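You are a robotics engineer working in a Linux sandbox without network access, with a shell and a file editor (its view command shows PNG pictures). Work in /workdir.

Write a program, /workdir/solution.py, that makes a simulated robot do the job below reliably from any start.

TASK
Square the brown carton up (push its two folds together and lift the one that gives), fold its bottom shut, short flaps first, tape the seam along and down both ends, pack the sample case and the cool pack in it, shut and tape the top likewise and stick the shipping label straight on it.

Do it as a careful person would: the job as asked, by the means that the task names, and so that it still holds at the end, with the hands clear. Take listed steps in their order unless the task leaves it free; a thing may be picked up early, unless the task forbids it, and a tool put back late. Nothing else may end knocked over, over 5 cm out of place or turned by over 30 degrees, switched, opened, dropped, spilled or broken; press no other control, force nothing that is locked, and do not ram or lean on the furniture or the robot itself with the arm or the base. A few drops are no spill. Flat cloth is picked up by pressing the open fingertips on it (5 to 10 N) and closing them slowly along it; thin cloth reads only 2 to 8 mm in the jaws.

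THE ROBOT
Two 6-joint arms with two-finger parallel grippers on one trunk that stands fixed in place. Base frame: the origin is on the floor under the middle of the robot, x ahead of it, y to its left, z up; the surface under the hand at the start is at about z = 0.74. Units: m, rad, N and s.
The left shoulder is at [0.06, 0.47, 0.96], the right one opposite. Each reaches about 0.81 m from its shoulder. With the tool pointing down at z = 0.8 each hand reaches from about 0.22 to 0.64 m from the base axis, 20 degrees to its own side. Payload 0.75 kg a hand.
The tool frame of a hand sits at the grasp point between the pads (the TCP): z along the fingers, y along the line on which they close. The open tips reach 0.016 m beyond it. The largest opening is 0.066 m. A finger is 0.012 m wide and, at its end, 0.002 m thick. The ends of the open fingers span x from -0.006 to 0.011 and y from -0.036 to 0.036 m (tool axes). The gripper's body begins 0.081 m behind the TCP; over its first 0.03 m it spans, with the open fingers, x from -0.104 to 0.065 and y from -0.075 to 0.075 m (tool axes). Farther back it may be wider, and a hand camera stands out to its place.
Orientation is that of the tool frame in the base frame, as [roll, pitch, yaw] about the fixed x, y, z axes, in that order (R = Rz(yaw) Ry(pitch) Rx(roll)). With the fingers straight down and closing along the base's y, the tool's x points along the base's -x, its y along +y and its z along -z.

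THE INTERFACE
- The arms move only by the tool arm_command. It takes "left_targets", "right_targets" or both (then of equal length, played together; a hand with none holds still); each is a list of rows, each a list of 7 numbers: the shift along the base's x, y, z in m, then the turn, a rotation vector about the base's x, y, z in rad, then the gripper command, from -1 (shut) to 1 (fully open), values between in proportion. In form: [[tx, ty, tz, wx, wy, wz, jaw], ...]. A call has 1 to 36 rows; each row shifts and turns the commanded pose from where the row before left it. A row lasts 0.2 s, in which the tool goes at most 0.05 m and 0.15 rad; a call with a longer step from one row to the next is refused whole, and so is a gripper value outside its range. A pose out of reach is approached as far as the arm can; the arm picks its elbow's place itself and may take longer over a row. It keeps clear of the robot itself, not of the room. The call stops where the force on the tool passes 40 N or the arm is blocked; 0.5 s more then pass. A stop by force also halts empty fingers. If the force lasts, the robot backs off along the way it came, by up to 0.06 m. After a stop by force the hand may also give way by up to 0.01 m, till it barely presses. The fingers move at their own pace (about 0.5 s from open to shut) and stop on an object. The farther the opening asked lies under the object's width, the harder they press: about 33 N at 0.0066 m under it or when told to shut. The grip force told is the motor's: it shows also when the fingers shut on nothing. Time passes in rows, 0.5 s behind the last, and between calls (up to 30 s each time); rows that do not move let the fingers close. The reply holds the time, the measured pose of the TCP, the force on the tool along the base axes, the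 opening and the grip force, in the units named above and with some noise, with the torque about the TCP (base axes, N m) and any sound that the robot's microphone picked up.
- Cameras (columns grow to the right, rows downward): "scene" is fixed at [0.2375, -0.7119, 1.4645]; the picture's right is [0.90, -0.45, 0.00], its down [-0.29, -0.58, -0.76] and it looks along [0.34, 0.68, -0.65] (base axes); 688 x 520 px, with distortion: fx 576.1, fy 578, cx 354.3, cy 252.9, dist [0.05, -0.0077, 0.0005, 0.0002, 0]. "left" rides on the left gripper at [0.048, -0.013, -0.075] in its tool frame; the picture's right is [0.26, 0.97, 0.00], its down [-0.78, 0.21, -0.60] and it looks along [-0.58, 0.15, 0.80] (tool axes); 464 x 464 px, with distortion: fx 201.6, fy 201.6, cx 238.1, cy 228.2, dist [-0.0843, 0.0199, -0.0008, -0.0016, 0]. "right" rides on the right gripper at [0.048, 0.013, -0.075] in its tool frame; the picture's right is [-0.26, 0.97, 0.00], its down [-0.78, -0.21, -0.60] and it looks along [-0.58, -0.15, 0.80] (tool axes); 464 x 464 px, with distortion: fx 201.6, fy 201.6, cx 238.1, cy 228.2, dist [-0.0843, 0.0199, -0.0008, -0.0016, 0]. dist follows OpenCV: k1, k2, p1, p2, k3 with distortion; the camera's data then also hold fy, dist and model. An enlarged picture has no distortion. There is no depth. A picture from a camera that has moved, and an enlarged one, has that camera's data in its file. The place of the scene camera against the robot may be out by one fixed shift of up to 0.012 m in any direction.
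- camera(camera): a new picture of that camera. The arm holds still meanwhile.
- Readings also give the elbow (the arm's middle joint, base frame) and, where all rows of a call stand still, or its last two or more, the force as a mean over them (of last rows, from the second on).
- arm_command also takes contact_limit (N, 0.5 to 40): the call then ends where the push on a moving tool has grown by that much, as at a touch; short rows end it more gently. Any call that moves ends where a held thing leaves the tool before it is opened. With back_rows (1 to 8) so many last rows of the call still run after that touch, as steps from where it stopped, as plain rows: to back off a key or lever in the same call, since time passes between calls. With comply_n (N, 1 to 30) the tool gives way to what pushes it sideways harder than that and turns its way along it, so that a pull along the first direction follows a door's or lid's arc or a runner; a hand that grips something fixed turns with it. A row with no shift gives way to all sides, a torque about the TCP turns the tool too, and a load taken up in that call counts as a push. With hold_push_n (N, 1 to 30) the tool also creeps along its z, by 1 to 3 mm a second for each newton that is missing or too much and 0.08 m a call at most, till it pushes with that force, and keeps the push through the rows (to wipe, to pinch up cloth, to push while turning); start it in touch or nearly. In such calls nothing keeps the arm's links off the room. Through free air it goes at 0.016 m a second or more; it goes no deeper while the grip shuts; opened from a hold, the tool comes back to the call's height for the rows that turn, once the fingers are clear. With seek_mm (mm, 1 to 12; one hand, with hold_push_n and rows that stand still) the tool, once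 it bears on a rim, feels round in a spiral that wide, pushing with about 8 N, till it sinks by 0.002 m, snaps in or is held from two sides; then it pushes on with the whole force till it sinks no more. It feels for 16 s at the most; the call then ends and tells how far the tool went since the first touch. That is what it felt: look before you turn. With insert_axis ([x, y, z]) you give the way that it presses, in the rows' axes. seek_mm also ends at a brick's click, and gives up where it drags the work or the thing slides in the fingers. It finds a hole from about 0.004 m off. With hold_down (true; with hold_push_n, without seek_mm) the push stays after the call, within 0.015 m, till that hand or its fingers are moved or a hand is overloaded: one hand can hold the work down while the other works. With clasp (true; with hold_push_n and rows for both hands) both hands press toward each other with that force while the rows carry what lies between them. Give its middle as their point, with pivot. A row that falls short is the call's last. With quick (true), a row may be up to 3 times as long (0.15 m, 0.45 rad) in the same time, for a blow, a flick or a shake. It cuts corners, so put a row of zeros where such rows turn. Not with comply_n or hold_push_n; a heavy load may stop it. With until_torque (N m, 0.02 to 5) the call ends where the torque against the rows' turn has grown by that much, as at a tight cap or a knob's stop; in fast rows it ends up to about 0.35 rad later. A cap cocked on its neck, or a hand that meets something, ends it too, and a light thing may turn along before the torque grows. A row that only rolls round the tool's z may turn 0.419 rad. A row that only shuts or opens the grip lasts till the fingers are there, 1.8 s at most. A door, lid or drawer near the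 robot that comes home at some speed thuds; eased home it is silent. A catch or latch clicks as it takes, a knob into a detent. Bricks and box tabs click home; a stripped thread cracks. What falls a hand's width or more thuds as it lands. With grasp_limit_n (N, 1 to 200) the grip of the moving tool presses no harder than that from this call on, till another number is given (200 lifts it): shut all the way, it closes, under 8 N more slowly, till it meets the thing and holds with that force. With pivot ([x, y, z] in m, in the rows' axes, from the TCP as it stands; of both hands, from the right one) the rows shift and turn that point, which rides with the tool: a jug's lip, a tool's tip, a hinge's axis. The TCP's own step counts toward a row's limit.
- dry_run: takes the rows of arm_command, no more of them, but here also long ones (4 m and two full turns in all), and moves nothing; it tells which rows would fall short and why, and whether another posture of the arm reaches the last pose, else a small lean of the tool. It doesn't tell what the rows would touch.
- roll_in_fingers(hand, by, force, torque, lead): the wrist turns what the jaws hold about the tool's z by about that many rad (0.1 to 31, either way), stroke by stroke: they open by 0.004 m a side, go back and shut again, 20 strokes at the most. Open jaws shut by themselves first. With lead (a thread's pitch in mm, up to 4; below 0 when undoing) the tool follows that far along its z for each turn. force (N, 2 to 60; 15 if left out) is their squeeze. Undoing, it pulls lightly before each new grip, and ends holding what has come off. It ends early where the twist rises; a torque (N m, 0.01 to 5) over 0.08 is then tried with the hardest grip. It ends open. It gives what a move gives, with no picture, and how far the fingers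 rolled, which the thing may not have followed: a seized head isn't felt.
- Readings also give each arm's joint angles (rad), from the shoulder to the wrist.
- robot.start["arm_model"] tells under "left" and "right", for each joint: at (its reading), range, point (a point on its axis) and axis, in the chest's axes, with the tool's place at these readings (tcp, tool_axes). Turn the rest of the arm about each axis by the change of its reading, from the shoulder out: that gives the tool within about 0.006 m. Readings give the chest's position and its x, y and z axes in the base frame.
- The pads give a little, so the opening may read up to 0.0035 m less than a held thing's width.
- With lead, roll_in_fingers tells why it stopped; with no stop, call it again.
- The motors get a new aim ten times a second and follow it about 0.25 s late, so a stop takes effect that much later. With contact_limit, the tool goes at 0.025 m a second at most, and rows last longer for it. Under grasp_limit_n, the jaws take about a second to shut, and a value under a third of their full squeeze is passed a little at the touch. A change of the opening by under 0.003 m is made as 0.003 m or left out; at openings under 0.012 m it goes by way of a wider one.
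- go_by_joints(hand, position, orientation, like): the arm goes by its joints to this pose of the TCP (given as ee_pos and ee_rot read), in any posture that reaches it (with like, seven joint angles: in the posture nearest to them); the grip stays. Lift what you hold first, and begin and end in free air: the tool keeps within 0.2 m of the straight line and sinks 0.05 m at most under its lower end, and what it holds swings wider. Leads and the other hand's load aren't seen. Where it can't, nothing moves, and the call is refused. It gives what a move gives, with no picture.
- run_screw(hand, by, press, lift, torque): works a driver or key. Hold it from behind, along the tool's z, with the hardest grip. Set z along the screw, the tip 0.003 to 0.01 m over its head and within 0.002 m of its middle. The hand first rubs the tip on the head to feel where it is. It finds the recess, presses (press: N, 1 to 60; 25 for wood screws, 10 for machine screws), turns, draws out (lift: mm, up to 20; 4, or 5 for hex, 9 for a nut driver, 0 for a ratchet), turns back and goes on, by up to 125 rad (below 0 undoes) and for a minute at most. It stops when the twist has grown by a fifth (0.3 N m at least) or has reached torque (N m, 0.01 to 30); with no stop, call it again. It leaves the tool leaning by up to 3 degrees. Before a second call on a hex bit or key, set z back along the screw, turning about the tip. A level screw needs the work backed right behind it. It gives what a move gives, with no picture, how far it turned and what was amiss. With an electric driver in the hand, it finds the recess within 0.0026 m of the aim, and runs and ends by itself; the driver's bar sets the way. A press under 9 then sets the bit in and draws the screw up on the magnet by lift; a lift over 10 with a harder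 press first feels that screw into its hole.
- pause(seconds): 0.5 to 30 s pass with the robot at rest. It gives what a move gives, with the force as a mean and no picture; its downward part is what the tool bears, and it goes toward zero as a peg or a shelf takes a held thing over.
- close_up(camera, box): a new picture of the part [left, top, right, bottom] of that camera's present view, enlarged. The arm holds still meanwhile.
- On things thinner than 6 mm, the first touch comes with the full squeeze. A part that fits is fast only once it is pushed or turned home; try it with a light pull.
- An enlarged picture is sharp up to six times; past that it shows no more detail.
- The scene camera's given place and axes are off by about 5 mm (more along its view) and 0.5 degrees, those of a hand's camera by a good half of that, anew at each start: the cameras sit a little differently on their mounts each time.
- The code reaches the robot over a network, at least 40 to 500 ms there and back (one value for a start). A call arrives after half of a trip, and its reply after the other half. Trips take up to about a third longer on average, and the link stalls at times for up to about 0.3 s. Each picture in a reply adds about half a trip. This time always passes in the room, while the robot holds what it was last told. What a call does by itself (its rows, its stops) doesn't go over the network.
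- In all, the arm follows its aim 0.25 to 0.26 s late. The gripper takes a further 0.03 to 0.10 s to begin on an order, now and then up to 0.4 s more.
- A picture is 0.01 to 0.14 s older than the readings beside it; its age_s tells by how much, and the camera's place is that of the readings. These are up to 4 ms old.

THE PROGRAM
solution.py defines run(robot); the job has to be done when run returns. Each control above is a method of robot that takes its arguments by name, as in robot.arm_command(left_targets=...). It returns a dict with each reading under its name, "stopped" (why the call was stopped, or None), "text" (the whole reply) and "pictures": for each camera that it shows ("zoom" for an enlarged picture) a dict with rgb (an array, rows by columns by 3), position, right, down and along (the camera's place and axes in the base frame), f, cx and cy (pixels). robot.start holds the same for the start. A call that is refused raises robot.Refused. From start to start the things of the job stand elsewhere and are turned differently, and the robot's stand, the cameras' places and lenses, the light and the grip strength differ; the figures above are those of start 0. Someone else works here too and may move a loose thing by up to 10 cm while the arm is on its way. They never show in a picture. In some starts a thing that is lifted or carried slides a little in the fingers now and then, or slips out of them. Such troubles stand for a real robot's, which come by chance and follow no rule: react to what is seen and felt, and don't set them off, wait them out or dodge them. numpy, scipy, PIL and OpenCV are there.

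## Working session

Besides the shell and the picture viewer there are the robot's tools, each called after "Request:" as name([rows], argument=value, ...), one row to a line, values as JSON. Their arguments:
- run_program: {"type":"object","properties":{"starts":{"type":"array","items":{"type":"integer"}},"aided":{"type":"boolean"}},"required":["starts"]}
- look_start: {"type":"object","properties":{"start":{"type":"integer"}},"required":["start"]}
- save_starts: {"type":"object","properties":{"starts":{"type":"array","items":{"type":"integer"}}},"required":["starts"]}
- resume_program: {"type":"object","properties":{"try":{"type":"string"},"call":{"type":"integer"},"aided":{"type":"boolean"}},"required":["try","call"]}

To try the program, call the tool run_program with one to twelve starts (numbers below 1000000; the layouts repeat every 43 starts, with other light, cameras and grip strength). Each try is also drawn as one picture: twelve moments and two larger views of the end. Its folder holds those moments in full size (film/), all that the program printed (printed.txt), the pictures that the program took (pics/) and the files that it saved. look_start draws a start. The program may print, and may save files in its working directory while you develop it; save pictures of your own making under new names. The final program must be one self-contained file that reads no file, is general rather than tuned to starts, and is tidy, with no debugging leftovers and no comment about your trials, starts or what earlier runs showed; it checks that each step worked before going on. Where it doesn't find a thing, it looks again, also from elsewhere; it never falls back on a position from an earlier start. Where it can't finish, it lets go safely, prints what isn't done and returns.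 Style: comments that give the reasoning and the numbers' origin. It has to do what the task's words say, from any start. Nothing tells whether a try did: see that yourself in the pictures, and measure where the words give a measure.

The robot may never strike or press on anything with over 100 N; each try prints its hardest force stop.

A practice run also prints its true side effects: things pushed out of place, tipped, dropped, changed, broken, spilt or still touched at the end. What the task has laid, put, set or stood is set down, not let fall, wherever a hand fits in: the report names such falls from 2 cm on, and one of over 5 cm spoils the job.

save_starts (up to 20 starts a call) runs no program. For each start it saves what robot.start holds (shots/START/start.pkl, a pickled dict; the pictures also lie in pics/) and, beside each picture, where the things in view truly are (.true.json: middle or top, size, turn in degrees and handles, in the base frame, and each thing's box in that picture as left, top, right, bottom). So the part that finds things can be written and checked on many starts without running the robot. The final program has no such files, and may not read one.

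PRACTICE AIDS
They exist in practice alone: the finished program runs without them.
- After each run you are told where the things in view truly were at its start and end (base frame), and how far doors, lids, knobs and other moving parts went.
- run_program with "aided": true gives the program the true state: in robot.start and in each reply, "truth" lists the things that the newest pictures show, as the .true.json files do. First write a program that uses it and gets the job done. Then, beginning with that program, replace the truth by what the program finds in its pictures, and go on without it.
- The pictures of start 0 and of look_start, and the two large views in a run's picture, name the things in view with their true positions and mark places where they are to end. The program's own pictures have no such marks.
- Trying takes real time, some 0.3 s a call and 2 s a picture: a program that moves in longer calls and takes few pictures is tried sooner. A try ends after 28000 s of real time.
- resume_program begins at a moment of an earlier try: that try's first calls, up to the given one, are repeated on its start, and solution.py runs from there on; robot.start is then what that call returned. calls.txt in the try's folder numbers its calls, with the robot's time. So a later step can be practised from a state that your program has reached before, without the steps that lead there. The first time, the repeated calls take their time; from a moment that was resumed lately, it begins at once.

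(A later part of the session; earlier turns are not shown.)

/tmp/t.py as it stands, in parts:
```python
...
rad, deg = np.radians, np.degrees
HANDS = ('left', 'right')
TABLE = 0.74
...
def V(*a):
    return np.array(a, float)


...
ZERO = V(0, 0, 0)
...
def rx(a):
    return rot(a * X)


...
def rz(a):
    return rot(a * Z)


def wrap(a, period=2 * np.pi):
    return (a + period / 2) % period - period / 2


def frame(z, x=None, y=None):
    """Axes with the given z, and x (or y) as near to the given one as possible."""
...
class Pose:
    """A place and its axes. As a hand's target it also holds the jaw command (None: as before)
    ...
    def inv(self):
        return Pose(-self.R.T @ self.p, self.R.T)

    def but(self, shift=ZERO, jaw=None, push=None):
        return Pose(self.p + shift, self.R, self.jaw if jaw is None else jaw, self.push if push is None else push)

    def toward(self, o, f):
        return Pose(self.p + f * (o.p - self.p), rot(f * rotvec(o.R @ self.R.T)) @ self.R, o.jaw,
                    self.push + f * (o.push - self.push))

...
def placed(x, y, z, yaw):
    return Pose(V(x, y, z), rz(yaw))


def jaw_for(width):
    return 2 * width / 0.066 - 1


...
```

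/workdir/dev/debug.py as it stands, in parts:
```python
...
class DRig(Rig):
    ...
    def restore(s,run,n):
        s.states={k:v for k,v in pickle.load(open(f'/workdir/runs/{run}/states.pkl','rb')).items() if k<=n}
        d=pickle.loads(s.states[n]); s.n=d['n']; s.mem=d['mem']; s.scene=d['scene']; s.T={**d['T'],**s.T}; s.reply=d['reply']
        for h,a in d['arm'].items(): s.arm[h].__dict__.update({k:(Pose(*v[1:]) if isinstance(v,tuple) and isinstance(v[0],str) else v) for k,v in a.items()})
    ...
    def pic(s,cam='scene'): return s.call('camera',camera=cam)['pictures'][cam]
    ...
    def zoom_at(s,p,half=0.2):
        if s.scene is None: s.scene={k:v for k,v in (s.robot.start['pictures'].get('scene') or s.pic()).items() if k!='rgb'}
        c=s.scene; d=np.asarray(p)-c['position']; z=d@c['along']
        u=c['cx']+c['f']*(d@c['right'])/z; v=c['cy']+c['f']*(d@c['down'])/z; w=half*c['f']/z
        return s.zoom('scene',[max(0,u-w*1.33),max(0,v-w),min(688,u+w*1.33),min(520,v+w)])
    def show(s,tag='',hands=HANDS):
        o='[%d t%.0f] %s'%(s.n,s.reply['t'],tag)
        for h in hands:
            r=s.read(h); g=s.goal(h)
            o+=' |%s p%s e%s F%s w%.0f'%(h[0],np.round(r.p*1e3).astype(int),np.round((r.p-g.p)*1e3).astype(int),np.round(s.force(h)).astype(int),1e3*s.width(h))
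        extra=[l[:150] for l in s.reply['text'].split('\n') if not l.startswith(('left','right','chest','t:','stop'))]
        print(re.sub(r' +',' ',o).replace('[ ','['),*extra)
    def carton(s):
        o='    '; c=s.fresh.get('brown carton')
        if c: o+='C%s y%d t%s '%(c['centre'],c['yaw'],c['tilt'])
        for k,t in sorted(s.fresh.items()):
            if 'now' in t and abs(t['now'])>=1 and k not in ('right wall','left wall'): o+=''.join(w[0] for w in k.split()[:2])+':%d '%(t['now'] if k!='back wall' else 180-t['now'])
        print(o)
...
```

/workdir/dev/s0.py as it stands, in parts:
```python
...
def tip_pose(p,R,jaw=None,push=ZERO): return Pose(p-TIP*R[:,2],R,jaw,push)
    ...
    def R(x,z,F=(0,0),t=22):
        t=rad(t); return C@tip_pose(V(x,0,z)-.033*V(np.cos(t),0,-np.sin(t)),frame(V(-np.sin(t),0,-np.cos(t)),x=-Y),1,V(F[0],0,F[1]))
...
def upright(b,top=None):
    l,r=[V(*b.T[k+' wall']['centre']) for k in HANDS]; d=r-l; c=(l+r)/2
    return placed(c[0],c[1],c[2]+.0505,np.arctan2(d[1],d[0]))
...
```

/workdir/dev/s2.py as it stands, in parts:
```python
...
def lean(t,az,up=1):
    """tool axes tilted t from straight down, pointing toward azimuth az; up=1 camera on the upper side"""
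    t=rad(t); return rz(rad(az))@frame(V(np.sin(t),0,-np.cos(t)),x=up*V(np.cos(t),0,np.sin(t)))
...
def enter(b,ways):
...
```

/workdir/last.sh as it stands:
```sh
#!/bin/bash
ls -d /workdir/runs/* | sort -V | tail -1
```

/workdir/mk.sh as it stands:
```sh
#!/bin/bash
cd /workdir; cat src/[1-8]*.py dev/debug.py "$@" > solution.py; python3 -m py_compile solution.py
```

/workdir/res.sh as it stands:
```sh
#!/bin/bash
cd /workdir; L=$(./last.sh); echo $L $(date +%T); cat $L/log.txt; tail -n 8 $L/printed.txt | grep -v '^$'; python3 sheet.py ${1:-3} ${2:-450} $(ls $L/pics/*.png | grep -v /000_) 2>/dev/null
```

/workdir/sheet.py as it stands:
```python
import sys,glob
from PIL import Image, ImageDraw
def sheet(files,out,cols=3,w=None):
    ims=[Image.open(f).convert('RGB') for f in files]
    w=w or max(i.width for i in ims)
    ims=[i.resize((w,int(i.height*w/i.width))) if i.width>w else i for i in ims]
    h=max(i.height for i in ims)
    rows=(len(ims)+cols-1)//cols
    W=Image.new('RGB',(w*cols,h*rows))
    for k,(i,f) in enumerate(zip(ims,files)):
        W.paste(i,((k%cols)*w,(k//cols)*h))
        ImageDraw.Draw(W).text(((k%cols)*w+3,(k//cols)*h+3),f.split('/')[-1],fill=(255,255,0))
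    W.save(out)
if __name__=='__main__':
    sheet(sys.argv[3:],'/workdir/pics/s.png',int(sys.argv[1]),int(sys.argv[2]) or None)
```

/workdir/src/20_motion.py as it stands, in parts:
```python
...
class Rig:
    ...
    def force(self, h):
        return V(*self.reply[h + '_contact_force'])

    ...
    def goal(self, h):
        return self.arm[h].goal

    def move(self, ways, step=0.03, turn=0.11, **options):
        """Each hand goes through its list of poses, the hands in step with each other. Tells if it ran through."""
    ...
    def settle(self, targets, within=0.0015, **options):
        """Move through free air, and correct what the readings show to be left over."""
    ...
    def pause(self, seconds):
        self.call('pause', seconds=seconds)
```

View /workdir/pics/s.png

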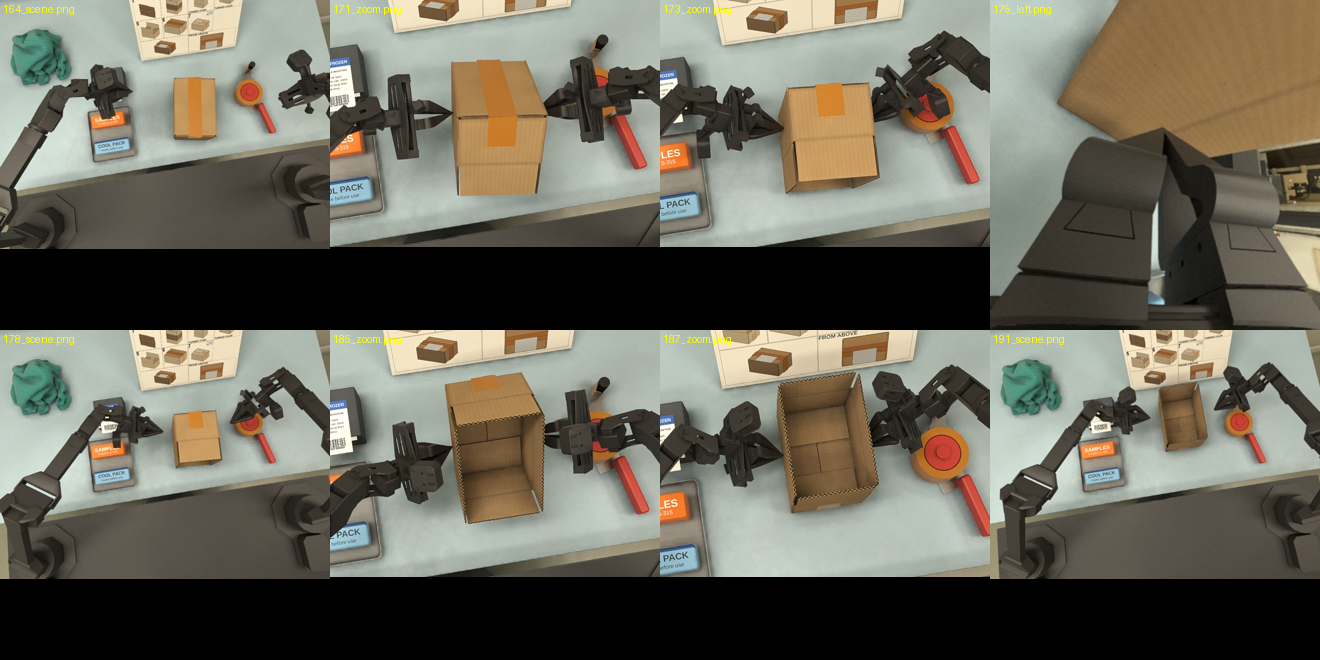

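```bash
cd /workdir; tail -1 runs/059_start24/calls.txt
cat > dev/s3.py <<'E'
def top_frame(b):
    K=upright(b); return placed(*K.p,wrap(K.yaw,np.pi))
def on_flap(K,n,half,s,phi,r,R,f=0,gap=0,inside=False,jaw=-1):
    """fingertip on a flap: n outward normal of its wall, s along the hinge, phi folded inward, r from the hinge"""
    phi=rad(phi); along=-n*np.sin(phi)+Z*np.cos(phi); out=(n*np.cos(phi)+Z*np.sin(phi))*(-1 if inside else 1)
    p=n*half+s+r*along+out*(.002+gap+.006*abs(R[:,0]@out))
    return K@tip_pose(p,R,jaw,-out*f)
def splay(b,K,x=-.045):
    N=dict(left=Y,right=-Y); R=dict(left=lean(36,-65),right=lean(30,90))
    F=lambda h,phi,r,f=0,gap=0: on_flap(K,N[h],.0745,x*X,-phi,r,R[h],f,gap,True)
    seq=[(10,.06,1,.008),(30,.058,2),(50,.055,2),(68,.055,3)]
    enter(b,{h:[F(h,0,.15,0,.02),F(h,0,.06,0,.02)]+[F(h,*s) for s in seq] for h in HANDS})
    b.settle({h:F(h,0,.09,0,.022) for h in HANDS}); b.move({h:F(h,0,.06,0,.022) for h in HANDS},step=.01); b.show('in'); b.carton()
    b.move({h:[F(h,*s) for s in seq] for h in HANDS},step=.008); b.show('splayed'); b.carton(); b.zoom_at(K.p,.2)
    b.pause(6)
    b.move({h:[F(h,50,.06),F(h,35,.07,0,.005),F(h,25,.15)] for h in HANDS},step=.015); b.show('off'); b.carton()
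ITEM={'cool pack':V(.14,.052,.034),'sample case':V(.13,.052,.054)}
def item(b,name):
    t=b.T[name]; return placed(*t['centre'],rad(t['yaw']))
def carry(b,h,name,A,B,g,high,show=True):
    """g: tool in the item's frame"""
    op=g.but(jaw=1); sh=g.but(jaw=-1); back=lambda P,d: P.but(shift=-d*P.R[:,2])
    upA=A.but(shift=Z*(high-A.p[2])); upB=B.but(shift=Z*(high-B.p[2]))
    enter(b,{h:[upA@op,A@op,upA@op,upA.toward(upB,.5)@op,upB@op,B@op]})
    b.settle({h:(A@op).but(shift=.04*Z)}); b.settle({h:A@op},step=.01)
    b.move({h:[A@sh]*4},grasp_limit_n=20); b.show('grip',[h]); f0=b.force(h)
    b.arm[h].load=(2,ZERO)
    b.move({h:[(A@sh).but(shift=.03*Z),upA@sh]},step=.02); b.show('up',[h]); print('   ',b.fresh.get(name)); b.pic(h)
    b.move({h:[upA.toward(upB,.5)@sh,upB@sh]})
def main_pack(b,K,name,B,roll):
    size=ITEM[name]; A=item(b,name)
    # left: point the item's x away from the left shoulder
    if (A.R@X)@(A.p-b.arm['left'].shoulder)<0: A=Pose(A.p,A.R@rz(np.pi))
    Q=placed(.275,-.11,TABLE+size[2]/2,rad(-90)); g=Pose(V(0,0,size[2]/2-.008),lean(25,0,-1))
    carry(b,'left',name,A,Q,g,.9)
    P=(Q@g).but(jaw=-1); b.settle(dict(left=P.but(shift=.02*Z))); b.move(dict(left=P.but(shift=-.002*Z)),step=.005); b.arm['left'].load=(0,ZERO); b.show('down',['left']); print('   ',b.fresh.get(name))
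    P=P.but(jaw=1); b.move(dict(left=[P,P,P,P.but(shift=.05*Z),P.but(shift=V(0,.15,.15)),P.but(shift=V(.05,.3,.2))]))
    A=item(b,name); print('   at Q',A.p,deg(A.yaw)); A=placed(*A.p,wrap(A.yaw-rad(90),np.pi)+rad(90))
    g=Pose(V(0,0,size[2]/2-.002),frame(-Z,x=-X)); B=K@Pose(B+V(0,0,-.101+size[2]/2+.026*np.sin(rad(abs(roll)))),rx(rad(roll)))
    carry(b,'right',name,A,B,g,.975)
    P=(B@g).but(jaw=-1); b.settle(dict(right=P.but(shift=-.1*P.R[:,2]))); b.move(dict(right=P.but(shift=-.01*P.R[:,2])),step=.01); b.show('in',['right']); b.carton(); print('   ',b.fresh.get(name))
    b.move(dict(right=P.but(shift=-.002*Z)),step=.004); b.arm['right'].load=(0,ZERO); b.show('down',['right']); b.zoom_at(K.p,.16)
    P=P.but(jaw=jaw_for(.06)); b.move(dict(right=[P,P,P,P.but(shift=-.05*P.R[:,2]),P.but(shift=-.17*P.R[:,2])]),step=.015); b.show('out',['right']); b.carton(); b.pic('right')
    t=b.T[name]; print('   in carton',K.inv()@V(*t['centre']),t['yaw'],t.get('tilt'))
    b.move(dict(right=b.goal('right').but(shift=V(-.05,-.2,.03),jaw=1)))
E
cat > dev/e32.py <<'E'
def main(b):
    b.restore('059_start24',146)
    K=top_frame(b); print(K.p,deg(K.yaw))
    splay(b,K); b.move(dict(right=b.goal('right').but(shift=V(0,-.15,.05))))
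    main_pack(b,top_frame(b),'cool pack',V(0,.04,0),15)
    main_pack(b,top_frame(b),'sample case',V(-.025,-.018,0),0); b.zoom_at(K.p,.16)
E
./mk.sh dev/s0.py dev/s1.py dev/s2.py dev/s3.py dev/e32.py
```

```text
146 394.4 s camera
```

Request:
resume_program(try="059_start24", call=146, aided=true)

```text
start 24: the program ran to its end; ended at 540 s after 82 calls; force stops 0; side effects: none; picture: runs/060_start24/film.png
truly, at the start (base frame, m): brown carton middle [0.367, -0.028, 0.742], turned -90.0 degrees; sample case middle [0.414, 0.22, 0.771], turned -90.0 degrees; brown carton inside top [0.322, -0.028, 0.816], turned -90.0 degrees; cool pack middle [0.31, 0.22, 0.761], turned -90.0 degrees; shipping label middle [0.536, 0.19, 0.815], turned -90.0 degrees; brown carton left wall middle [0.367, 0.005, 0.748], turned to 2.0 degrees (shut 90.0, open 0.0); brown carton left bottom flap middle [0.283, 0.005, 0.748], turned to 0.0 degrees (shut 90.0, open 0.0); brown carton front bottom flap middle [0.279, -0.028, 0.742], turned to 0.0 degrees (shut 90.0, open 0.0); brown carton back wall middle [0.367, -0.173, 0.751], turned to 178.0 degrees (shut 90.0, open 0.0); brown carton left top flap middle [0.451, 0.005, 0.748], turned to 0.0 degrees (shut 90.0, open 0.0); brown carton back bottom flap middle [0.279, -0.173, 0.751], turned to 0.0 degrees (shut 90.0, open 0.0); brown carton front top flap middle [0.455, -0.028, 0.742], turned to 0.0 degrees (shut 90.0, open 0.0); brown carton back top flap middle [0.455, -0.173, 0.751], turned to 0.0 degrees (shut 90.0, open 0.0); cold goods tray middle [0.362, 0.22, 0.748], turned -90.0 degrees; label feeder middle [0.562, 0.19, 0.777], turned -90.0 degrees; red tape gun middle [0.407, -0.4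, 0.769], turned 0.0 degrees
truly, at the end (base frame, m): brown carton middle [0.482, -0.191, 0.792], turned 180.0 degrees; sample case middle [0.457, -0.137, 0.774], turned -180.0 degrees; brown carton inside top [0.482, -0.117, 0.748], turned 180.0 degrees; cool pack middle [0.475, -0.078, 0.764], turned 179.0 degrees; shipping label middle [0.536, 0.19, 0.815], turned -90.0 degrees; brown carton front top flap middle [0.482, -0.212, 0.873], turned to -35.0 degrees (shut 90.0, open 0.0); red tape gun middle [0.402, -0.39, 0.769], turned 13.0 degrees; brown carton right top flap middle [0.374, -0.116, 0.876], turned to 0.0 degrees (shut 90.0, open 0.0); cold goods tray middle [0.362, 0.22, 0.748], turned -90.0 degrees; brown carton back top flap middle [0.48, -0.023, 0.875], turned to -30.6 degrees (shut 90.0, open 0.0); brown carton right wall middle [0.374, -0.116, 0.792], turned to 89.0 degrees (shut 90.0, open 0.0); brown carton left top flap middle [0.589, -0.117, 0.876], turned to -1.5 degrees (shut 90.0, open 0.0); brown carton front bottom flap middle [0.482, -0.154, 0.742], turned to 90.1 degrees (shut 90.0, open 0.0); label feeder middle [0.562, 0.19, 0.777], turned -90.0 degrees; brown carton right bottom flap middle [0.411, -0.116, 0.745], turned to 89.8 degrees (shut 90.0, open 0.0); brown carton back wall middle [0.48, -0.042, 0.792], turned to 91.0 degrees (shut 90.0, open 0.0)
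truly, parts that move: brown carton left wall turns from 90 (shut) to 0 (open) degrees: 2 at the start, 2 to 89 on the way, 89 at the end; brown carton left bottom flap turns from 90 (shut) to 0 (open) degrees: 0 at the start, 0 to 90 on the way, 89.8 at the end; brown carton front bottom flap turns from 90 (shut) to 0 (open) degrees: 0 at the start, 0 to 90.2 on the way, 90.1 at the end; brown carton back wall turns from 90 (shut) to 0 (open) degrees: 178 at the start, 91 to 178 on the way, 91 at the end; brown carton left top flap turns from 90 (shut) to 0 (open) degrees: 0 at the start, -1.5 to 0 on the way, -1.5 at the end; brown carton back bottom flap turns from 90 (shut) to 0 (open) degrees: 0 at the start, 0 to 90.3 on the way, 90.1 at the end; brown carton front top flap turns from 90 (shut) to 0 (open) degrees: 0 at the start, -63.2 to 0.5 on the way, -35 at the end; brown carton back top flap turns from 90 (shut) to 0 (open) degrees: 0 at the start, -56.2 to 2 on the way, -30.6 at the end
```

```bash
cd /workdir; ./res.sh 4 330
```

```text
/workdir/runs/060_start24 09:24:05
[ 0.476  -0.1305  0.8425] -0.8031592518102123
   left margin 0.16 stretch 0.579 [0.9 0.7 0.8 0.1 1.  2.9] [0.8 0.6 1.5 0.4 0.5 2.6]
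   right margin 0.42 stretch 0.467 [ 0.5  0.2  1.6 -2.6 -1.2 -1.3] [ 0.3  0.3  1.9 -2.5 -0.9 -1.7]
[151 t407] in |l p[427 -74 915] e[0 1 0] F[0 -1 3] w0 |r p[430 -182 917] e[0 1 1] F[0 0 3] w0
    C[0.476, -0.205, 0.792] y179 t90 bb:90 bw:89 fb:90 lb:89 rb:89 
[152 t411] splayed |l p[424 -4 890] e[-5 -6 8] F[0 -5 3] w0 |r p[427 -254 888] e[-2 7 4] F[1 3 7] w0
    C[0.474, -0.204, 0.792] y179 t90 bb:90 bt:-54 bw:89 fb:90 ft:-60 rb:89 
[155 t420] off |l p[429 9 996] e[0 -1 1] F[-1 -1 -4] w0 |r p[429 -268 995] e[0 1 0] F[0 0 -4] w0
    C[0.473, -0.202, 0.792] y179 t90 bb:90 bt:-30 bw:89 fb:90 ft:-35 rb:89 
   left margin 0.27 stretch 0.556 [ 0.6 -0.   2.2  0.5  0.8 -1.3] [ 1.2  0.9  1.1  0.3  0.7 -0.6]
[164 t439] grip |l p[310 220 772] e[0 0 2] F[0 -1 -1] w52
[165 t441] up |l p[314 219 912] e[4 -1 3] F[0 -1 -6] w52
    {'name': 'cool pack', 'centre': [0.315, 0.219, 0.902], 'size': [0.14, 0.052, 0.034], 'yaw': -90.0, 'tilt': 1, 'foot_top_z': [0.885, 0.92]}
[171 t449] down |l p[274 -110 767] e[-1 0 3] F[-3 6 4] w52
    {'name': 'cool pack', 'centre': [0.275, -0.109, 0.757], 'size': [0.14, 0.052, 0.034], 'yaw': -90.0, 'tilt': 0, 'foot_top_z': [0.74, 0.774]}
   at Q [ 0.275 -0.109  0.757] -90.0
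   right margin 0.38 stretch 0.572 [ 1.   0.2  1.5  0.   1.4 -0.5] [0.7 0.8 1.2 0.3 0.9 0.6]
[180 t466] grip |r p[275 -107 772] e[0 2 0] F[2 2 0] w52
[181 t468] up |r p[273 -108 992] e[-2 1 2] F[0 0 -5] w52
    {'name': 'cool pack', 'centre': [0.275, -0.11, 0.977], 'size': [0.14, 0.052, 0.034], 'yaw': -90.0, 'tilt': 0, 'foot_top_z': [0.96, 0.994]}
[187 t478] in |r p[474 -89 795] e[0 4 6] F[-6 -4 0] w52
    C[0.48, -0.197, 0.792] y179 t90 bb:90 bt:-30 bw:89 fb:90 ft:-34 lb:89 lt:-1 rb:89 
    {'name': 'cool pack', 'centre': [0.473, -0.087, 0.78], 'size': [0.14, 0.052, 0.034], 'yaw': 180.0, 'tilt': 14, 'foot_top_z': [0.756, 0.804]}
[188 t479] down |r p[475 -88 786] e[1 3 8] F[-6 -6 2] w52
[190 t483] out |r p[474 -130 951] e[1 5 7] F[1 1 -3] w60
    C[0.482, -0.189, 0.792] y179 t90 bb:90 bt:-30 bw:89 fb:90 ft:-34 lb:89 lt:-1 rb:89 
   in carton [ 0.0007  0.044  -0.0785] 179.0 0
   left margin 0.32 stretch 0.558 [ 0.4  0.2  1.8  0.5  1.  -1.4] [ 1.2  0.9  1.1  0.3  0.7 -0.6]
[199 t493] grip |l p[414 220 789] e[0 0 -1] F[-4 1 2] w52
[200 t495] up |l p[416 218 921] e[2 -2 2] F[0 0 -5] w52
    {'name': 'sample case', 'centre': [0.417, 0.217, 0.904], 'size': [0.13, 0.052, 0.054], 'yaw': -90.0, 'tilt': 0, 'foot_top_z': [0.877, 0.932]}
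[206 t503] down |l p[274 -106 785] e[-1 4 1] F[-2 6 2] w52
    {'name': 'sample case', 'centre': [0.275, -0.106, 0.767], 'size': [0.13, 0.052, 0.054], 'yaw': -90.0, 'tilt': 1, 'foot_top_z': [0.74, 0.795]}
   at Q [ 0.274 -0.106  0.767] -90.0
   right margin 0.40 stretch 0.573 [ 1.   0.2  1.5  0.   1.4 -0.5] [0.7 0.8 1.3 0.  1.1 0.7]
[215 t520] grip |r p[276 -106 791] e[2 0 -1] F[2 1 0] w52
[216 t523] up |r p[277 -105 1004] e[3 1 4] F[0 1 -5] w52
    {'name': 'sample case', 'centre': [0.278, -0.106, 0.98], 'size': [0.13, 0.052, 0.054], 'yaw': -90.0, 'tilt': 1, 'foot_top_z': [0.953, 1.007]}
[222 t533] in |r p[455 -135 802] e[-2 -3 -2] F[1 1 0] w52
    C[0.482, -0.189, 0.792] y179 t90 bb:90 bt:-30 bw:89 fb:90 ft:-34 lb:89 lt:-1 rb:89 
    {'name': 'sample case', 'centre': [0.456, -0.137, 0.778], 'size': [0.13, 0.052, 0.054], 'yaw': 179.0, 'tilt': 2, 'foot_top_z': [0.75, 0.807]}
[223 t534] down |r p[456 -134 798] e[0 -2 7] F[-2 -2 14] w52
[225 t538] out |r p[456 -134 962] e[-1 -2 -1] F[0 1 -3] w60
    C[0.482, -0.191, 0.792] y180 t90 bb:90 bt:-30 bw:89 fb:90 ft:-35 lb:89 lt:-1 rb:89 
   in carton [-0.0242 -0.0228 -0.0685] -180.0 0
```

View /workdir/pics/s.png

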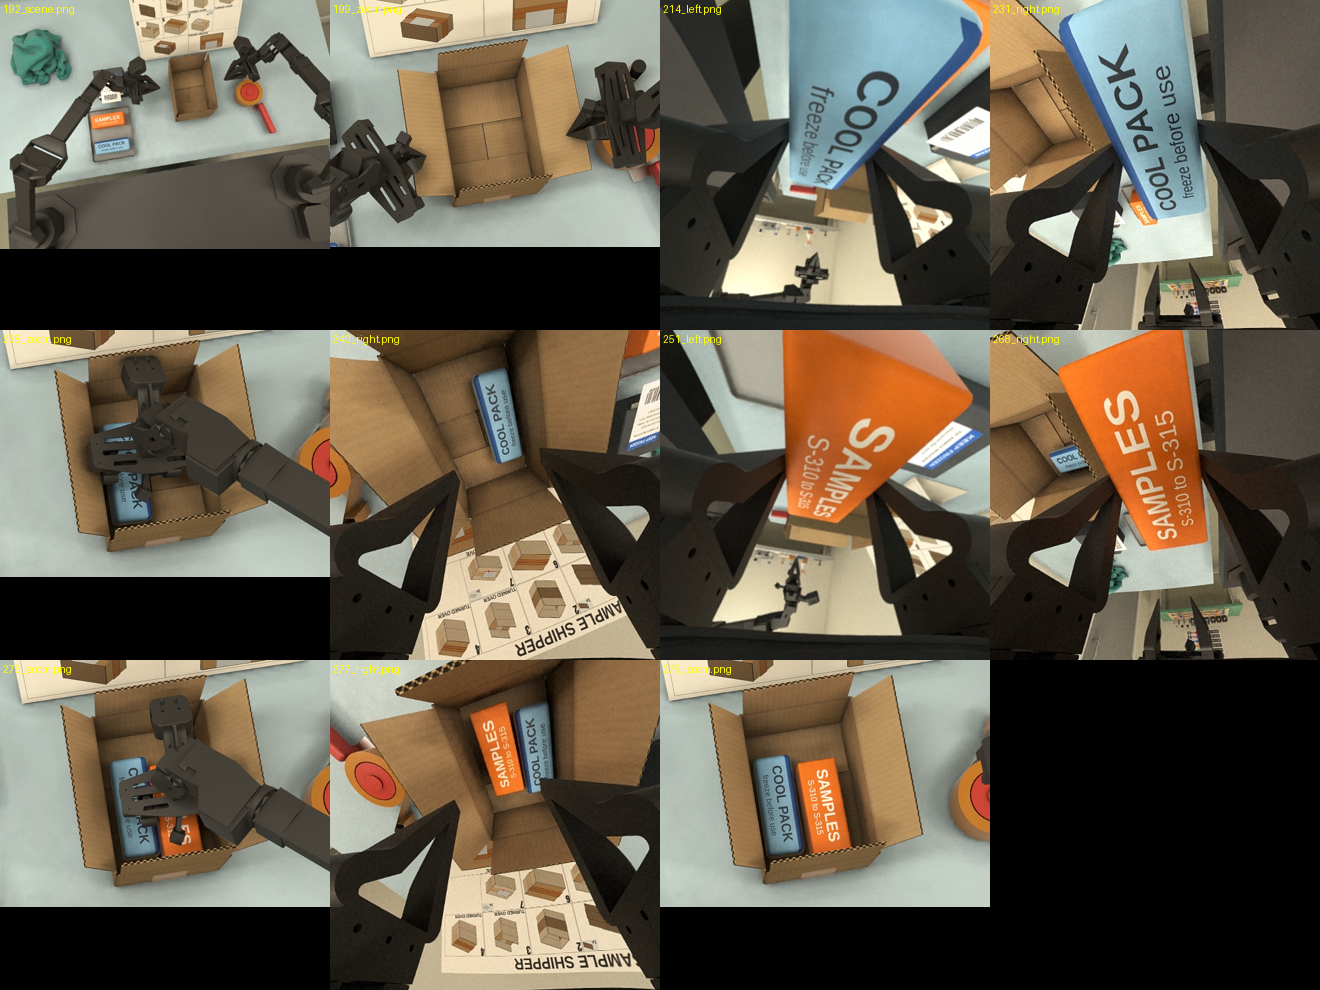

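```bash
cd /workdir; tail -1 runs/060_start24/calls.txt
grep -l "138\|short" dev/e*.py; cat runs/035_start24/solution.py | sed -n '/^def main/,$p'; cat dev/t6.py | head -60
```

```text
228 539.8 s close_up
def main(b):
    b.restore('033_start24',37)
    K=upright(b); N=dict(left=-X,right=X)
    def F(h,phi,t,f=0,gap=0,r=.032):
        n=N[h]; phi,t=rad(phi),rad(t); along=-n*np.sin(phi)+Z*np.cos(phi); out=n*np.cos(phi)+Z*np.sin(phi)
        R=frame(-n*np.sin(t)-Z*np.cos(t),x=-Z)
        p=n*.107-.004*Z+r*along+out*(.002+gap+.006*abs(R[:,0]@out))
        return K@tip_pose(p,R,-1,-out*f)
    seq=[(10,48,3),(30,45,4),(50,42,4),(70,38,4),(90,35,4)]
    b.move({h:[F(h,*s) for s in seq] for h in HANDS},step=.008); b.carton()
    for phi,hold,f in ((115,0,4),(115,0,4),(115,10,4),(115,30,4),(135,0,6),(135,10,6)):
        b.move({h:[F(h,100,33,4),F(h,phi,31,f)] for h in HANDS},step=.008); b.show('%d hold %d'%(phi,hold)); b.carton()
        if hold: b.pause(hold); b.carton()
        b.move({h:[F(h,100,33),F(h,80,35,0,.01),F(h,70,35,0,.02)] for h in HANDS},step=.01); b.carton()
    b.pause(20); b.carton()
R=Arm('right'); Lf=Arm('left')
def best(a,w):
    c=[]
    for flip in (0,1):
        q0=a.solve(w[0])
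        if flip: q0=wrap(q0*V(1,1,1,1,-1,1)+V(0,0,0,np.pi,0,np.pi))
        qs,m=a.follow(w,q0); c.append(m)
    return max(c)
def dense(w): return [a.toward(b,f) for a,b in zip(w,w[1:]) for f in (0,.25,.5,.75)]+[w[-1]]
for top in (.915,.848):
  for cx,cy in ((.385,-.125),(.4,-.125),(.42,-.125),(.42,-.1),(.44,-.11)):
    for psi in (-5,-15,-25):
        K=placed(cx,cy,top,rad(psi)); o=''
        for lf in (-20,-35):
            w=dense([gun_at(K,*a) for a in ((.15,.03,lf),(.14,-.05,lf),(.095,-.05,lf),(.09,.014,lf),(.05,.014,0))])
            o+=' far%d: s%.3f m%.2f'%(lf,max(R.stretch(p) for p in w),best(R,w))
        for ln in (47,57):
            w=dense([gun_at(K,*a) for a in ((.1,.014,-20),(.05,.014,0),(-.05,.014,0),(-.125,.014,ln),(-.125,-.055,ln),(-.1,-.055,ln),(-.121,-.055,28))])
            pts=np.vstack([p@BODY for p in w]); z=pts[pts[:,0]<.19][:,2].min()
            o+=' near%d: m%.2f z%.3f'%(ln,best(R,w),z)
        w=[straddle(K,-.078,z,t=48,az=-28-psi) for z in (.1,0)]; o+=' str s%.3f m%.2f'%(Lf.stretch(w[1]),best(Lf,w))
        w=[side_hold(K,.02,z,az=-80-psi) for z in (.1,0)]; o+=' side s%.3f'%(Lf.stretch(w[1]))
        print(top,cx,cy,psi,o)
```

```bash
cd /workdir; cat > dev/s4.py <<'E'
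def shift(b,K,K2,n,half,lift):
    g=Pose(n*half+.04*Z,frame(-Z,y=np.abs(n)),jaw_for(.035))
    way=[K@g.but(shift=.08*Z),K@g]+[(K.toward(K2,f)@g).but(shift=lift*Z) for f in (0,.25,.5,.75,1)]
    enter(b,dict(right=way)); b.settle(dict(right=way[:2]))
    b.move(dict(right=[way[1].but(jaw=-1)]*4),grasp_limit_n=20)
    b.move(dict(right=[w.but(jaw=-1) for w in way[2:]]),step=.012,turn=.08)
    b.settle(dict(right=(K2@g).but(jaw=-1)),step=.01); b.show('shifted',['right'])
    b.move(dict(right=[K2@g,K2@g,K2@g.but(shift=.1*Z)])); b.carton()
def shorts(b,K,near):
    K=K.but(shift=-.004*Z)
    Ln=lambda phi,t,f=0,gap=0: on_flap(K,-X,.107,.02*Y,min(phi,near),.032,lean(t,-35,-1),f,gap)
    Rf=lambda phi,t,f=0,gap=0: on_flap(K,X,.107,ZERO,phi,.032,frame(V(0,np.sin(rad(15)),-np.cos(rad(15))),x=-X),f,gap)
    seq=[(10,48,2),(30,46,3),(50,44,3),(70,42,4),(90,40,4),(115,37,4),(137,36,6)]
    F=dict(left=Ln,right=Rf)
    enter(b,{h:[F[h](0,48,0,.025).but(shift=.08*Z),F[h](0,48,0,.025)]+[F[h](*s) for s in seq] for h in HANDS})
    b.settle({h:F[h](0,48,0,.022) for h in HANDS}); b.show('at shorts'); b.carton()
    b.move({h:[F[h](*s) for s in seq[:3]] for h in HANDS},step=.008); b.show('50'); b.carton()
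    b.move({h:[F[h](*s) for s in seq[3:]] for h in HANDS},step=.008); b.show('over'); b.carton(); b.zoom_at(K.p,.2)
    b.pause(12)
    off=lambda h:[F[h](100,38),F[h](80,40,0,.01),F[h](70,40,0,.03),F[h](70,40,0,.03).but(shift=.07*Z)]
    if near>130: b.move({h:off(h) for h in HANDS},step=.012); b.carton(); return
    b.move(dict(right=off('right')),step=.012); b.carton()
    longs(b,K.but(shift=.004*Z),['right'],80,4)
    b.move(dict(left=off('left')),step=.012); b.carton()
def longs(b,K,hands,end=90,hold=10,start=dict(left=-35,right=-35)):
    N=dict(left=Y,right=-Y); AZ=dict(left=-75,right=90)
    F=lambda h,phi,t,f=0,gap=0: on_flap(K,N[h],.0745,-.01*X,phi,.05,lean(t,AZ[h]),f,gap)
    seq=[s for s in [(-20,52,1),(0,50,1),(15,48,2),(30,46,3),(50,43,3),(70,41,4),(80,40,4),(90,40,8)] if s[0]<=end]
    enter(b,{h:[F(h,start[h],55,0,.05).but(shift=.05*Z),F(h,start[h],55,0,.02)]+[F(h,*s) for s in seq] for h in hands})
    b.settle({h:F(h,start[h],55,0,.02) for h in hands})
    b.move({h:[F(h,*s) for s in seq[:4]] for h in hands},step=.008); b.show('30'); b.carton()
    b.move({h:[F(h,*s) for s in seq[4:]] for h in hands},step=.008); b.show('folded'); b.carton(); b.zoom_at(K.p,.2)
    b.pause(hold)
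    b.move({h:[F(h,70,41),F(h,50,43),F(h,30,46,0,.04),F(h,30,46,0,.04).but(shift=K.R@N[h]*.06+.05*Z)] for h in hands},step=.012); b.show('off'); b.carton()
E
cat > dev/e33.py <<'E'
def main(b):
    b.restore('060_start24',228)
    K=top_frame(b); S=placed(.385,-.125,K.p[2],rad(-6))
    shift(b,K,S,-X,.107,0); K=top_frame(b); print(K.p,deg(K.yaw))
    shorts(b,K,116); K=top_frame(b); print(K.p,deg(K.yaw))
    longs(b,K,HANDS); K=top_frame(b); print(K.p,deg(K.yaw)); b.zoom_at(K.p,.2)
E
./mk.sh dev/s[0-4].py dev/e33.py
```

```text
(no output)
```

Request:
resume_program(try="060_start24", call=228, aided=true)

```text
start 24: the program ran to its end; ended at 637 s after 39 calls; force stops 2, the hardest at 43 N; side effects: shipper back top is still touched; shipper front top is still touched; picture: runs/061_start24/film.png
truly, at the start (base frame, m): brown carton middle [0.367, -0.028, 0.742], turned -90.0 degrees; sample case middle [0.414, 0.22, 0.771], turned -90.0 degrees; brown carton inside top [0.322, -0.028, 0.816], turned -90.0 degrees; cool pack middle [0.31, 0.22, 0.761], turned -90.0 degrees; shipping label middle [0.536, 0.19, 0.815], turned -90.0 degrees; brown carton left wall middle [0.367, 0.005, 0.748], turned to 2.0 degrees (shut 90.0, open 0.0); brown carton left bottom flap middle [0.283, 0.005, 0.748], turned to 0.0 degrees (shut 90.0, open 0.0); brown carton front bottom flap middle [0.279, -0.028, 0.742], turned to 0.0 degrees (shut 90.0, open 0.0); brown carton back wall middle [0.367, -0.173, 0.751], turned to 178.0 degrees (shut 90.0, open 0.0); brown carton left top flap middle [0.451, 0.005, 0.748], turned to 0.0 degrees (shut 90.0, open 0.0); brown carton back bottom flap middle [0.279, -0.173, 0.751], turned to 0.0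 degrees (shut 90.0, open 0.0); brown carton front top flap middle [0.455, -0.028, 0.742], turned to 0.0 degrees (shut 90.0, open 0.0); brown carton back top flap middle [0.455, -0.173, 0.751], turned to 0.0 degrees (shut 90.0, open 0.0); cold goods tray middle [0.362, 0.22, 0.748], turned -90.0 degrees; label feeder middle [0.562, 0.19, 0.777], turned -90.0 degrees; red tape gun middle [0.407, -0.4, 0.769], turned 0.0 degrees
truly, at the end (base frame, m): brown carton middle [0.438, -0.144, 0.792], turned -173.0 degrees; sample case middle [0.408, -0.092, 0.774], turned -172.0 degrees; brown carton inside top [0.428, -0.07, 0.748], turned -173.0 degrees; cool pack middle [0.417, -0.032, 0.764], turned -175.0 degrees; shipping label middle [0.536, 0.19, 0.815], turned -90.0 degrees; brown carton back top flap middle [0.418, 0.0, 0.88], turned to 5.4 degrees (shut 90.0, open 0.0); brown carton front top flap middle [0.437, -0.141, 0.88], turned to 4.1 degrees (shut 90.0, open 0.0); brown carton back wall middle [0.418, 0.004, 0.792], turned to 90.5 degrees (shut 90.0, open 0.0); brown carton right top flap middle [0.355, -0.079, 0.855], turned to 65.2 degrees (shut 90.0, open 0.0); brown carton left top flap middle [0.503, -0.061, 0.86], turned to 56.0 degrees (shut 90.0, open 0.0); brown carton front bottom flap middle [0.433, -0.107, 0.742], turned to 90.0 degrees (shut 90.0, open 0.0); brown carton back bottom flap middle [0.423, -0.033, 0.742], turned to 90.0 degrees (shut 90.0, open 0.0); brown carton right wall middle [0.322, -0.083, 0.792], turned to 89.5 degrees (shut 90.0, open 0.0); brown carton left wall middle [0.534, -0.057, 0.792], turned to 89.5 degrees (shut 90.0, open 0.0); brown carton right bottom flap middle [0.358, -0.079, 0.745], turned to 89.7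 degrees (shut 90.0, open 0.0); brown carton left bottom flap middle [0.497, -0.062, 0.745], turned to 89.7 degrees (shut 90.0, open 0.0)
truly, parts that move: brown carton left wall turns from 90 (shut) to 0 (open) degrees: 2 at the start, 2 to 89.5 on the way, 89.5 at the end; brown carton left bottom flap turns from 90 (shut) to 0 (open) degrees: 0 at the start, 0 to 89.9 on the way, 89.7 at the end; brown carton front bottom flap turns from 90 (shut) to 0 (open) degrees: 0 at the start, 0 to 90.2 on the way, 90 at the end; brown carton back wall turns from 90 (shut) to 0 (open) degrees: 178 at the start, 90.5 to 178 on the way, 90.5 at the end; brown carton left top flap turns from 90 (shut) to 0 (open) degrees: 0 at the start, -1.6 to 95 on the way, 56 at the end; brown carton back bottom flap turns from 90 (shut) to 0 (open) degrees: 0 at the start, 0 to 90.2 on the way, 90 at the end; brown carton front top flap turns from 90 (shut) to 0 (open) degrees: 0 at the start, -62.9 to 4.4 on the way, 4.1 at the end; brown carton back top flap turns from 90 (shut) to 0 (open) degrees: 0 at the start, -58.9 to 5.7 on the way, 5.4 at the end
```

```bash
cd /workdir; ./res.sh 3 440
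```

```text
/workdir/runs/061_start24 09:30:22
   right margin 0.35 stretch 0.515 [0.8 0.4 1.3 0.  1.4 2.4] [1.  0.3 1.7 0.  1.1 2.7]
[237 t556] shifted |r p[282 -114 886] e[3 0 3] F[-3 -11 14] w3
    C[0.382, -0.2, 0.792] y172 t90 bb:90 bt:-32 bw:89 fb:90 ft:-34 lb:89 lt:-1 rb:89 
[ 0.3905 -0.1255  0.8425] -7.825745166408876
   left margin 0.33 stretch 0.509 [ 1.4  0.4  1.5 -0.9  0.6  1.2] [ 1.2  0.7  1.3 -0.5  0.6  0.9]
   right margin 0.43 stretch 0.571 [0.5 0.7 0.9 0.2 1.4 0.7] [0.6 0.6 1.4 0.2 0.9 0.6]
[242 t567] at shorts |l p[252 -79 881] e[1 0 0] F[0 1 0] w0 |r p[526 -147 886] e[0 1 0] F[-8 -4 -1] w0
    C[0.382, -0.2, 0.792] y172 t90 bb:90 bt:-32 bw:89 fb:90 ft:-34 lb:89 lt:-1 rb:89 
[243 t569] 50 |l p[288 -94 879] e[-13 -7 6] F[-6 7 6] w0 |r p[492 -155 882] e[17 -14 3] F[14 2 3] w0
    C[0.377, -0.202, 0.792] y171 t90 bb:90 bt:-32 bw:89 fb:90 ft:-34 lb:89 lt:22 rb:89 rt:31 
[244 t572] over |l p[307 -95 855] e[-5 -6 12] F[2 1 8] w0 |r p[487 -151 857] e[18 -11 22] F[-14 -10 24] w0
    C[0.382, -0.198, 0.792] y172 t90 bb:90 bt:-33 bw:89 fb:90 ft:-34 lb:89 lt:94 rb:89 rt:98 
    C[0.369, -0.195, 0.792] y171 t90 bb:90 bt:-33 bw:88 fb:90 ft:-34 lb:89 lt:56 rb:89 rt:104 
   right margin 0.44 stretch 0.355 [0.1 0.1 2.4 1.3 1.  0.9] [0.5 0.3 2.1 1.1 0.6 1.4]
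[252 t597] 30 |l p[306 -93 848] e[-6 -4 4] F[2 1 3] w0 |r p[372 -187 901] e[0 0 2] F[-3 -4 0] w0
    C[0.381, -0.149, 0.792] y-176 t90 bb:90 bt:-32 bw:88 fb:90 ft:-16 lb:89 lt:56 rb:89 rt:106 
[253 t599] folded |l p[306 -92 847] e[-6 -3 4] F[0 1 4] w0 |r p[378 -166 867] e[2 -6 -1] F[-3 -5 2] w0
    C[0.384, -0.137, 0.792] y-173 t90 bb:90 bt:-32 bw:88 fb:90 ft:-20 lb:89 lt:56 rb:89 rt:107 
[256 t608] off |l p[305 -92 846] e[-6 -3 2] F[1 0 4] w0 |r p[358 -283 969] e[-1 -1 0] F[0 1 -4] w0
    C[0.384, -0.135, 0.792] y-172 t90 bb:90 bt:-32 bw:88 fb:90 ft:-26 lb:89 lt:56 rb:89 rt:109 
    C[0.384, -0.135, 0.792] y-172 t90 bb:90 bt:-32 bw:88 fb:90 ft:-26 lt:56 rb:89 rt:65 
[ 0.373  -0.0615  0.8425] 7.789285477961667
   left margin 0.04 stretch 0.456 [0.8 0.2 2.2 2.1 0.4 0.8] [1.  0.5 1.6 0.4 0.3 2.6]
   right margin 0.59 stretch 0.411 [0.2 0.3 2.1 1.2 1.1 0.9] [0.6 0.4 1.8 1.  0.7 1.4]
[262 t623] 30 |l p[375 19 902] e[24 20 3] F[-12 30 15] w0 |r p[403 -158 902] e[31 -31 4] F[-6 -27 13] w0
    C[0.407, -0.139, 0.792] y-171 t90 bb:90 bt:5 bw:89 fb:90 ft:4 lb:89 lt:56 rb:89 rt:65 
  STOP 263 stopped in row 3 (left hand): the force on the tool passed its limit at 41 N (the readings are from after the stop); the commanded pose is now the measured one
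[263 t624] folded |l p[388 20 899] e[0 0 0] F[4 -4 -1] w0 |r p[414 -160 904] e[0 0 0] F[2 0 0] w0
    C[0.42, -0.141, 0.792] y-172 t90 bb:90 bt:4 bw:89 fb:90 ft:3 lb:89 lt:56 rb:89 rt:65 
  STOP 266 stopped in row 7 (left hand): the force on the tool passed its limit at 43 N (the readings are from after the stop); the commanded pose is now the measured one
[266 t637] off |l p[407 16 900] e[0 0 0] F[2 -2 2] w0 |r p[431 -163 902] e[0 0 0] F[1 -1 1] w0
    C[0.438, -0.144, 0.792] y-173 t90 bb:90 bt:5 bw:89 fb:90 ft:4 lb:89 lt:56 rb:89 rt:65 
[ 0.428  -0.07    0.8425] 6.991925346667791
```

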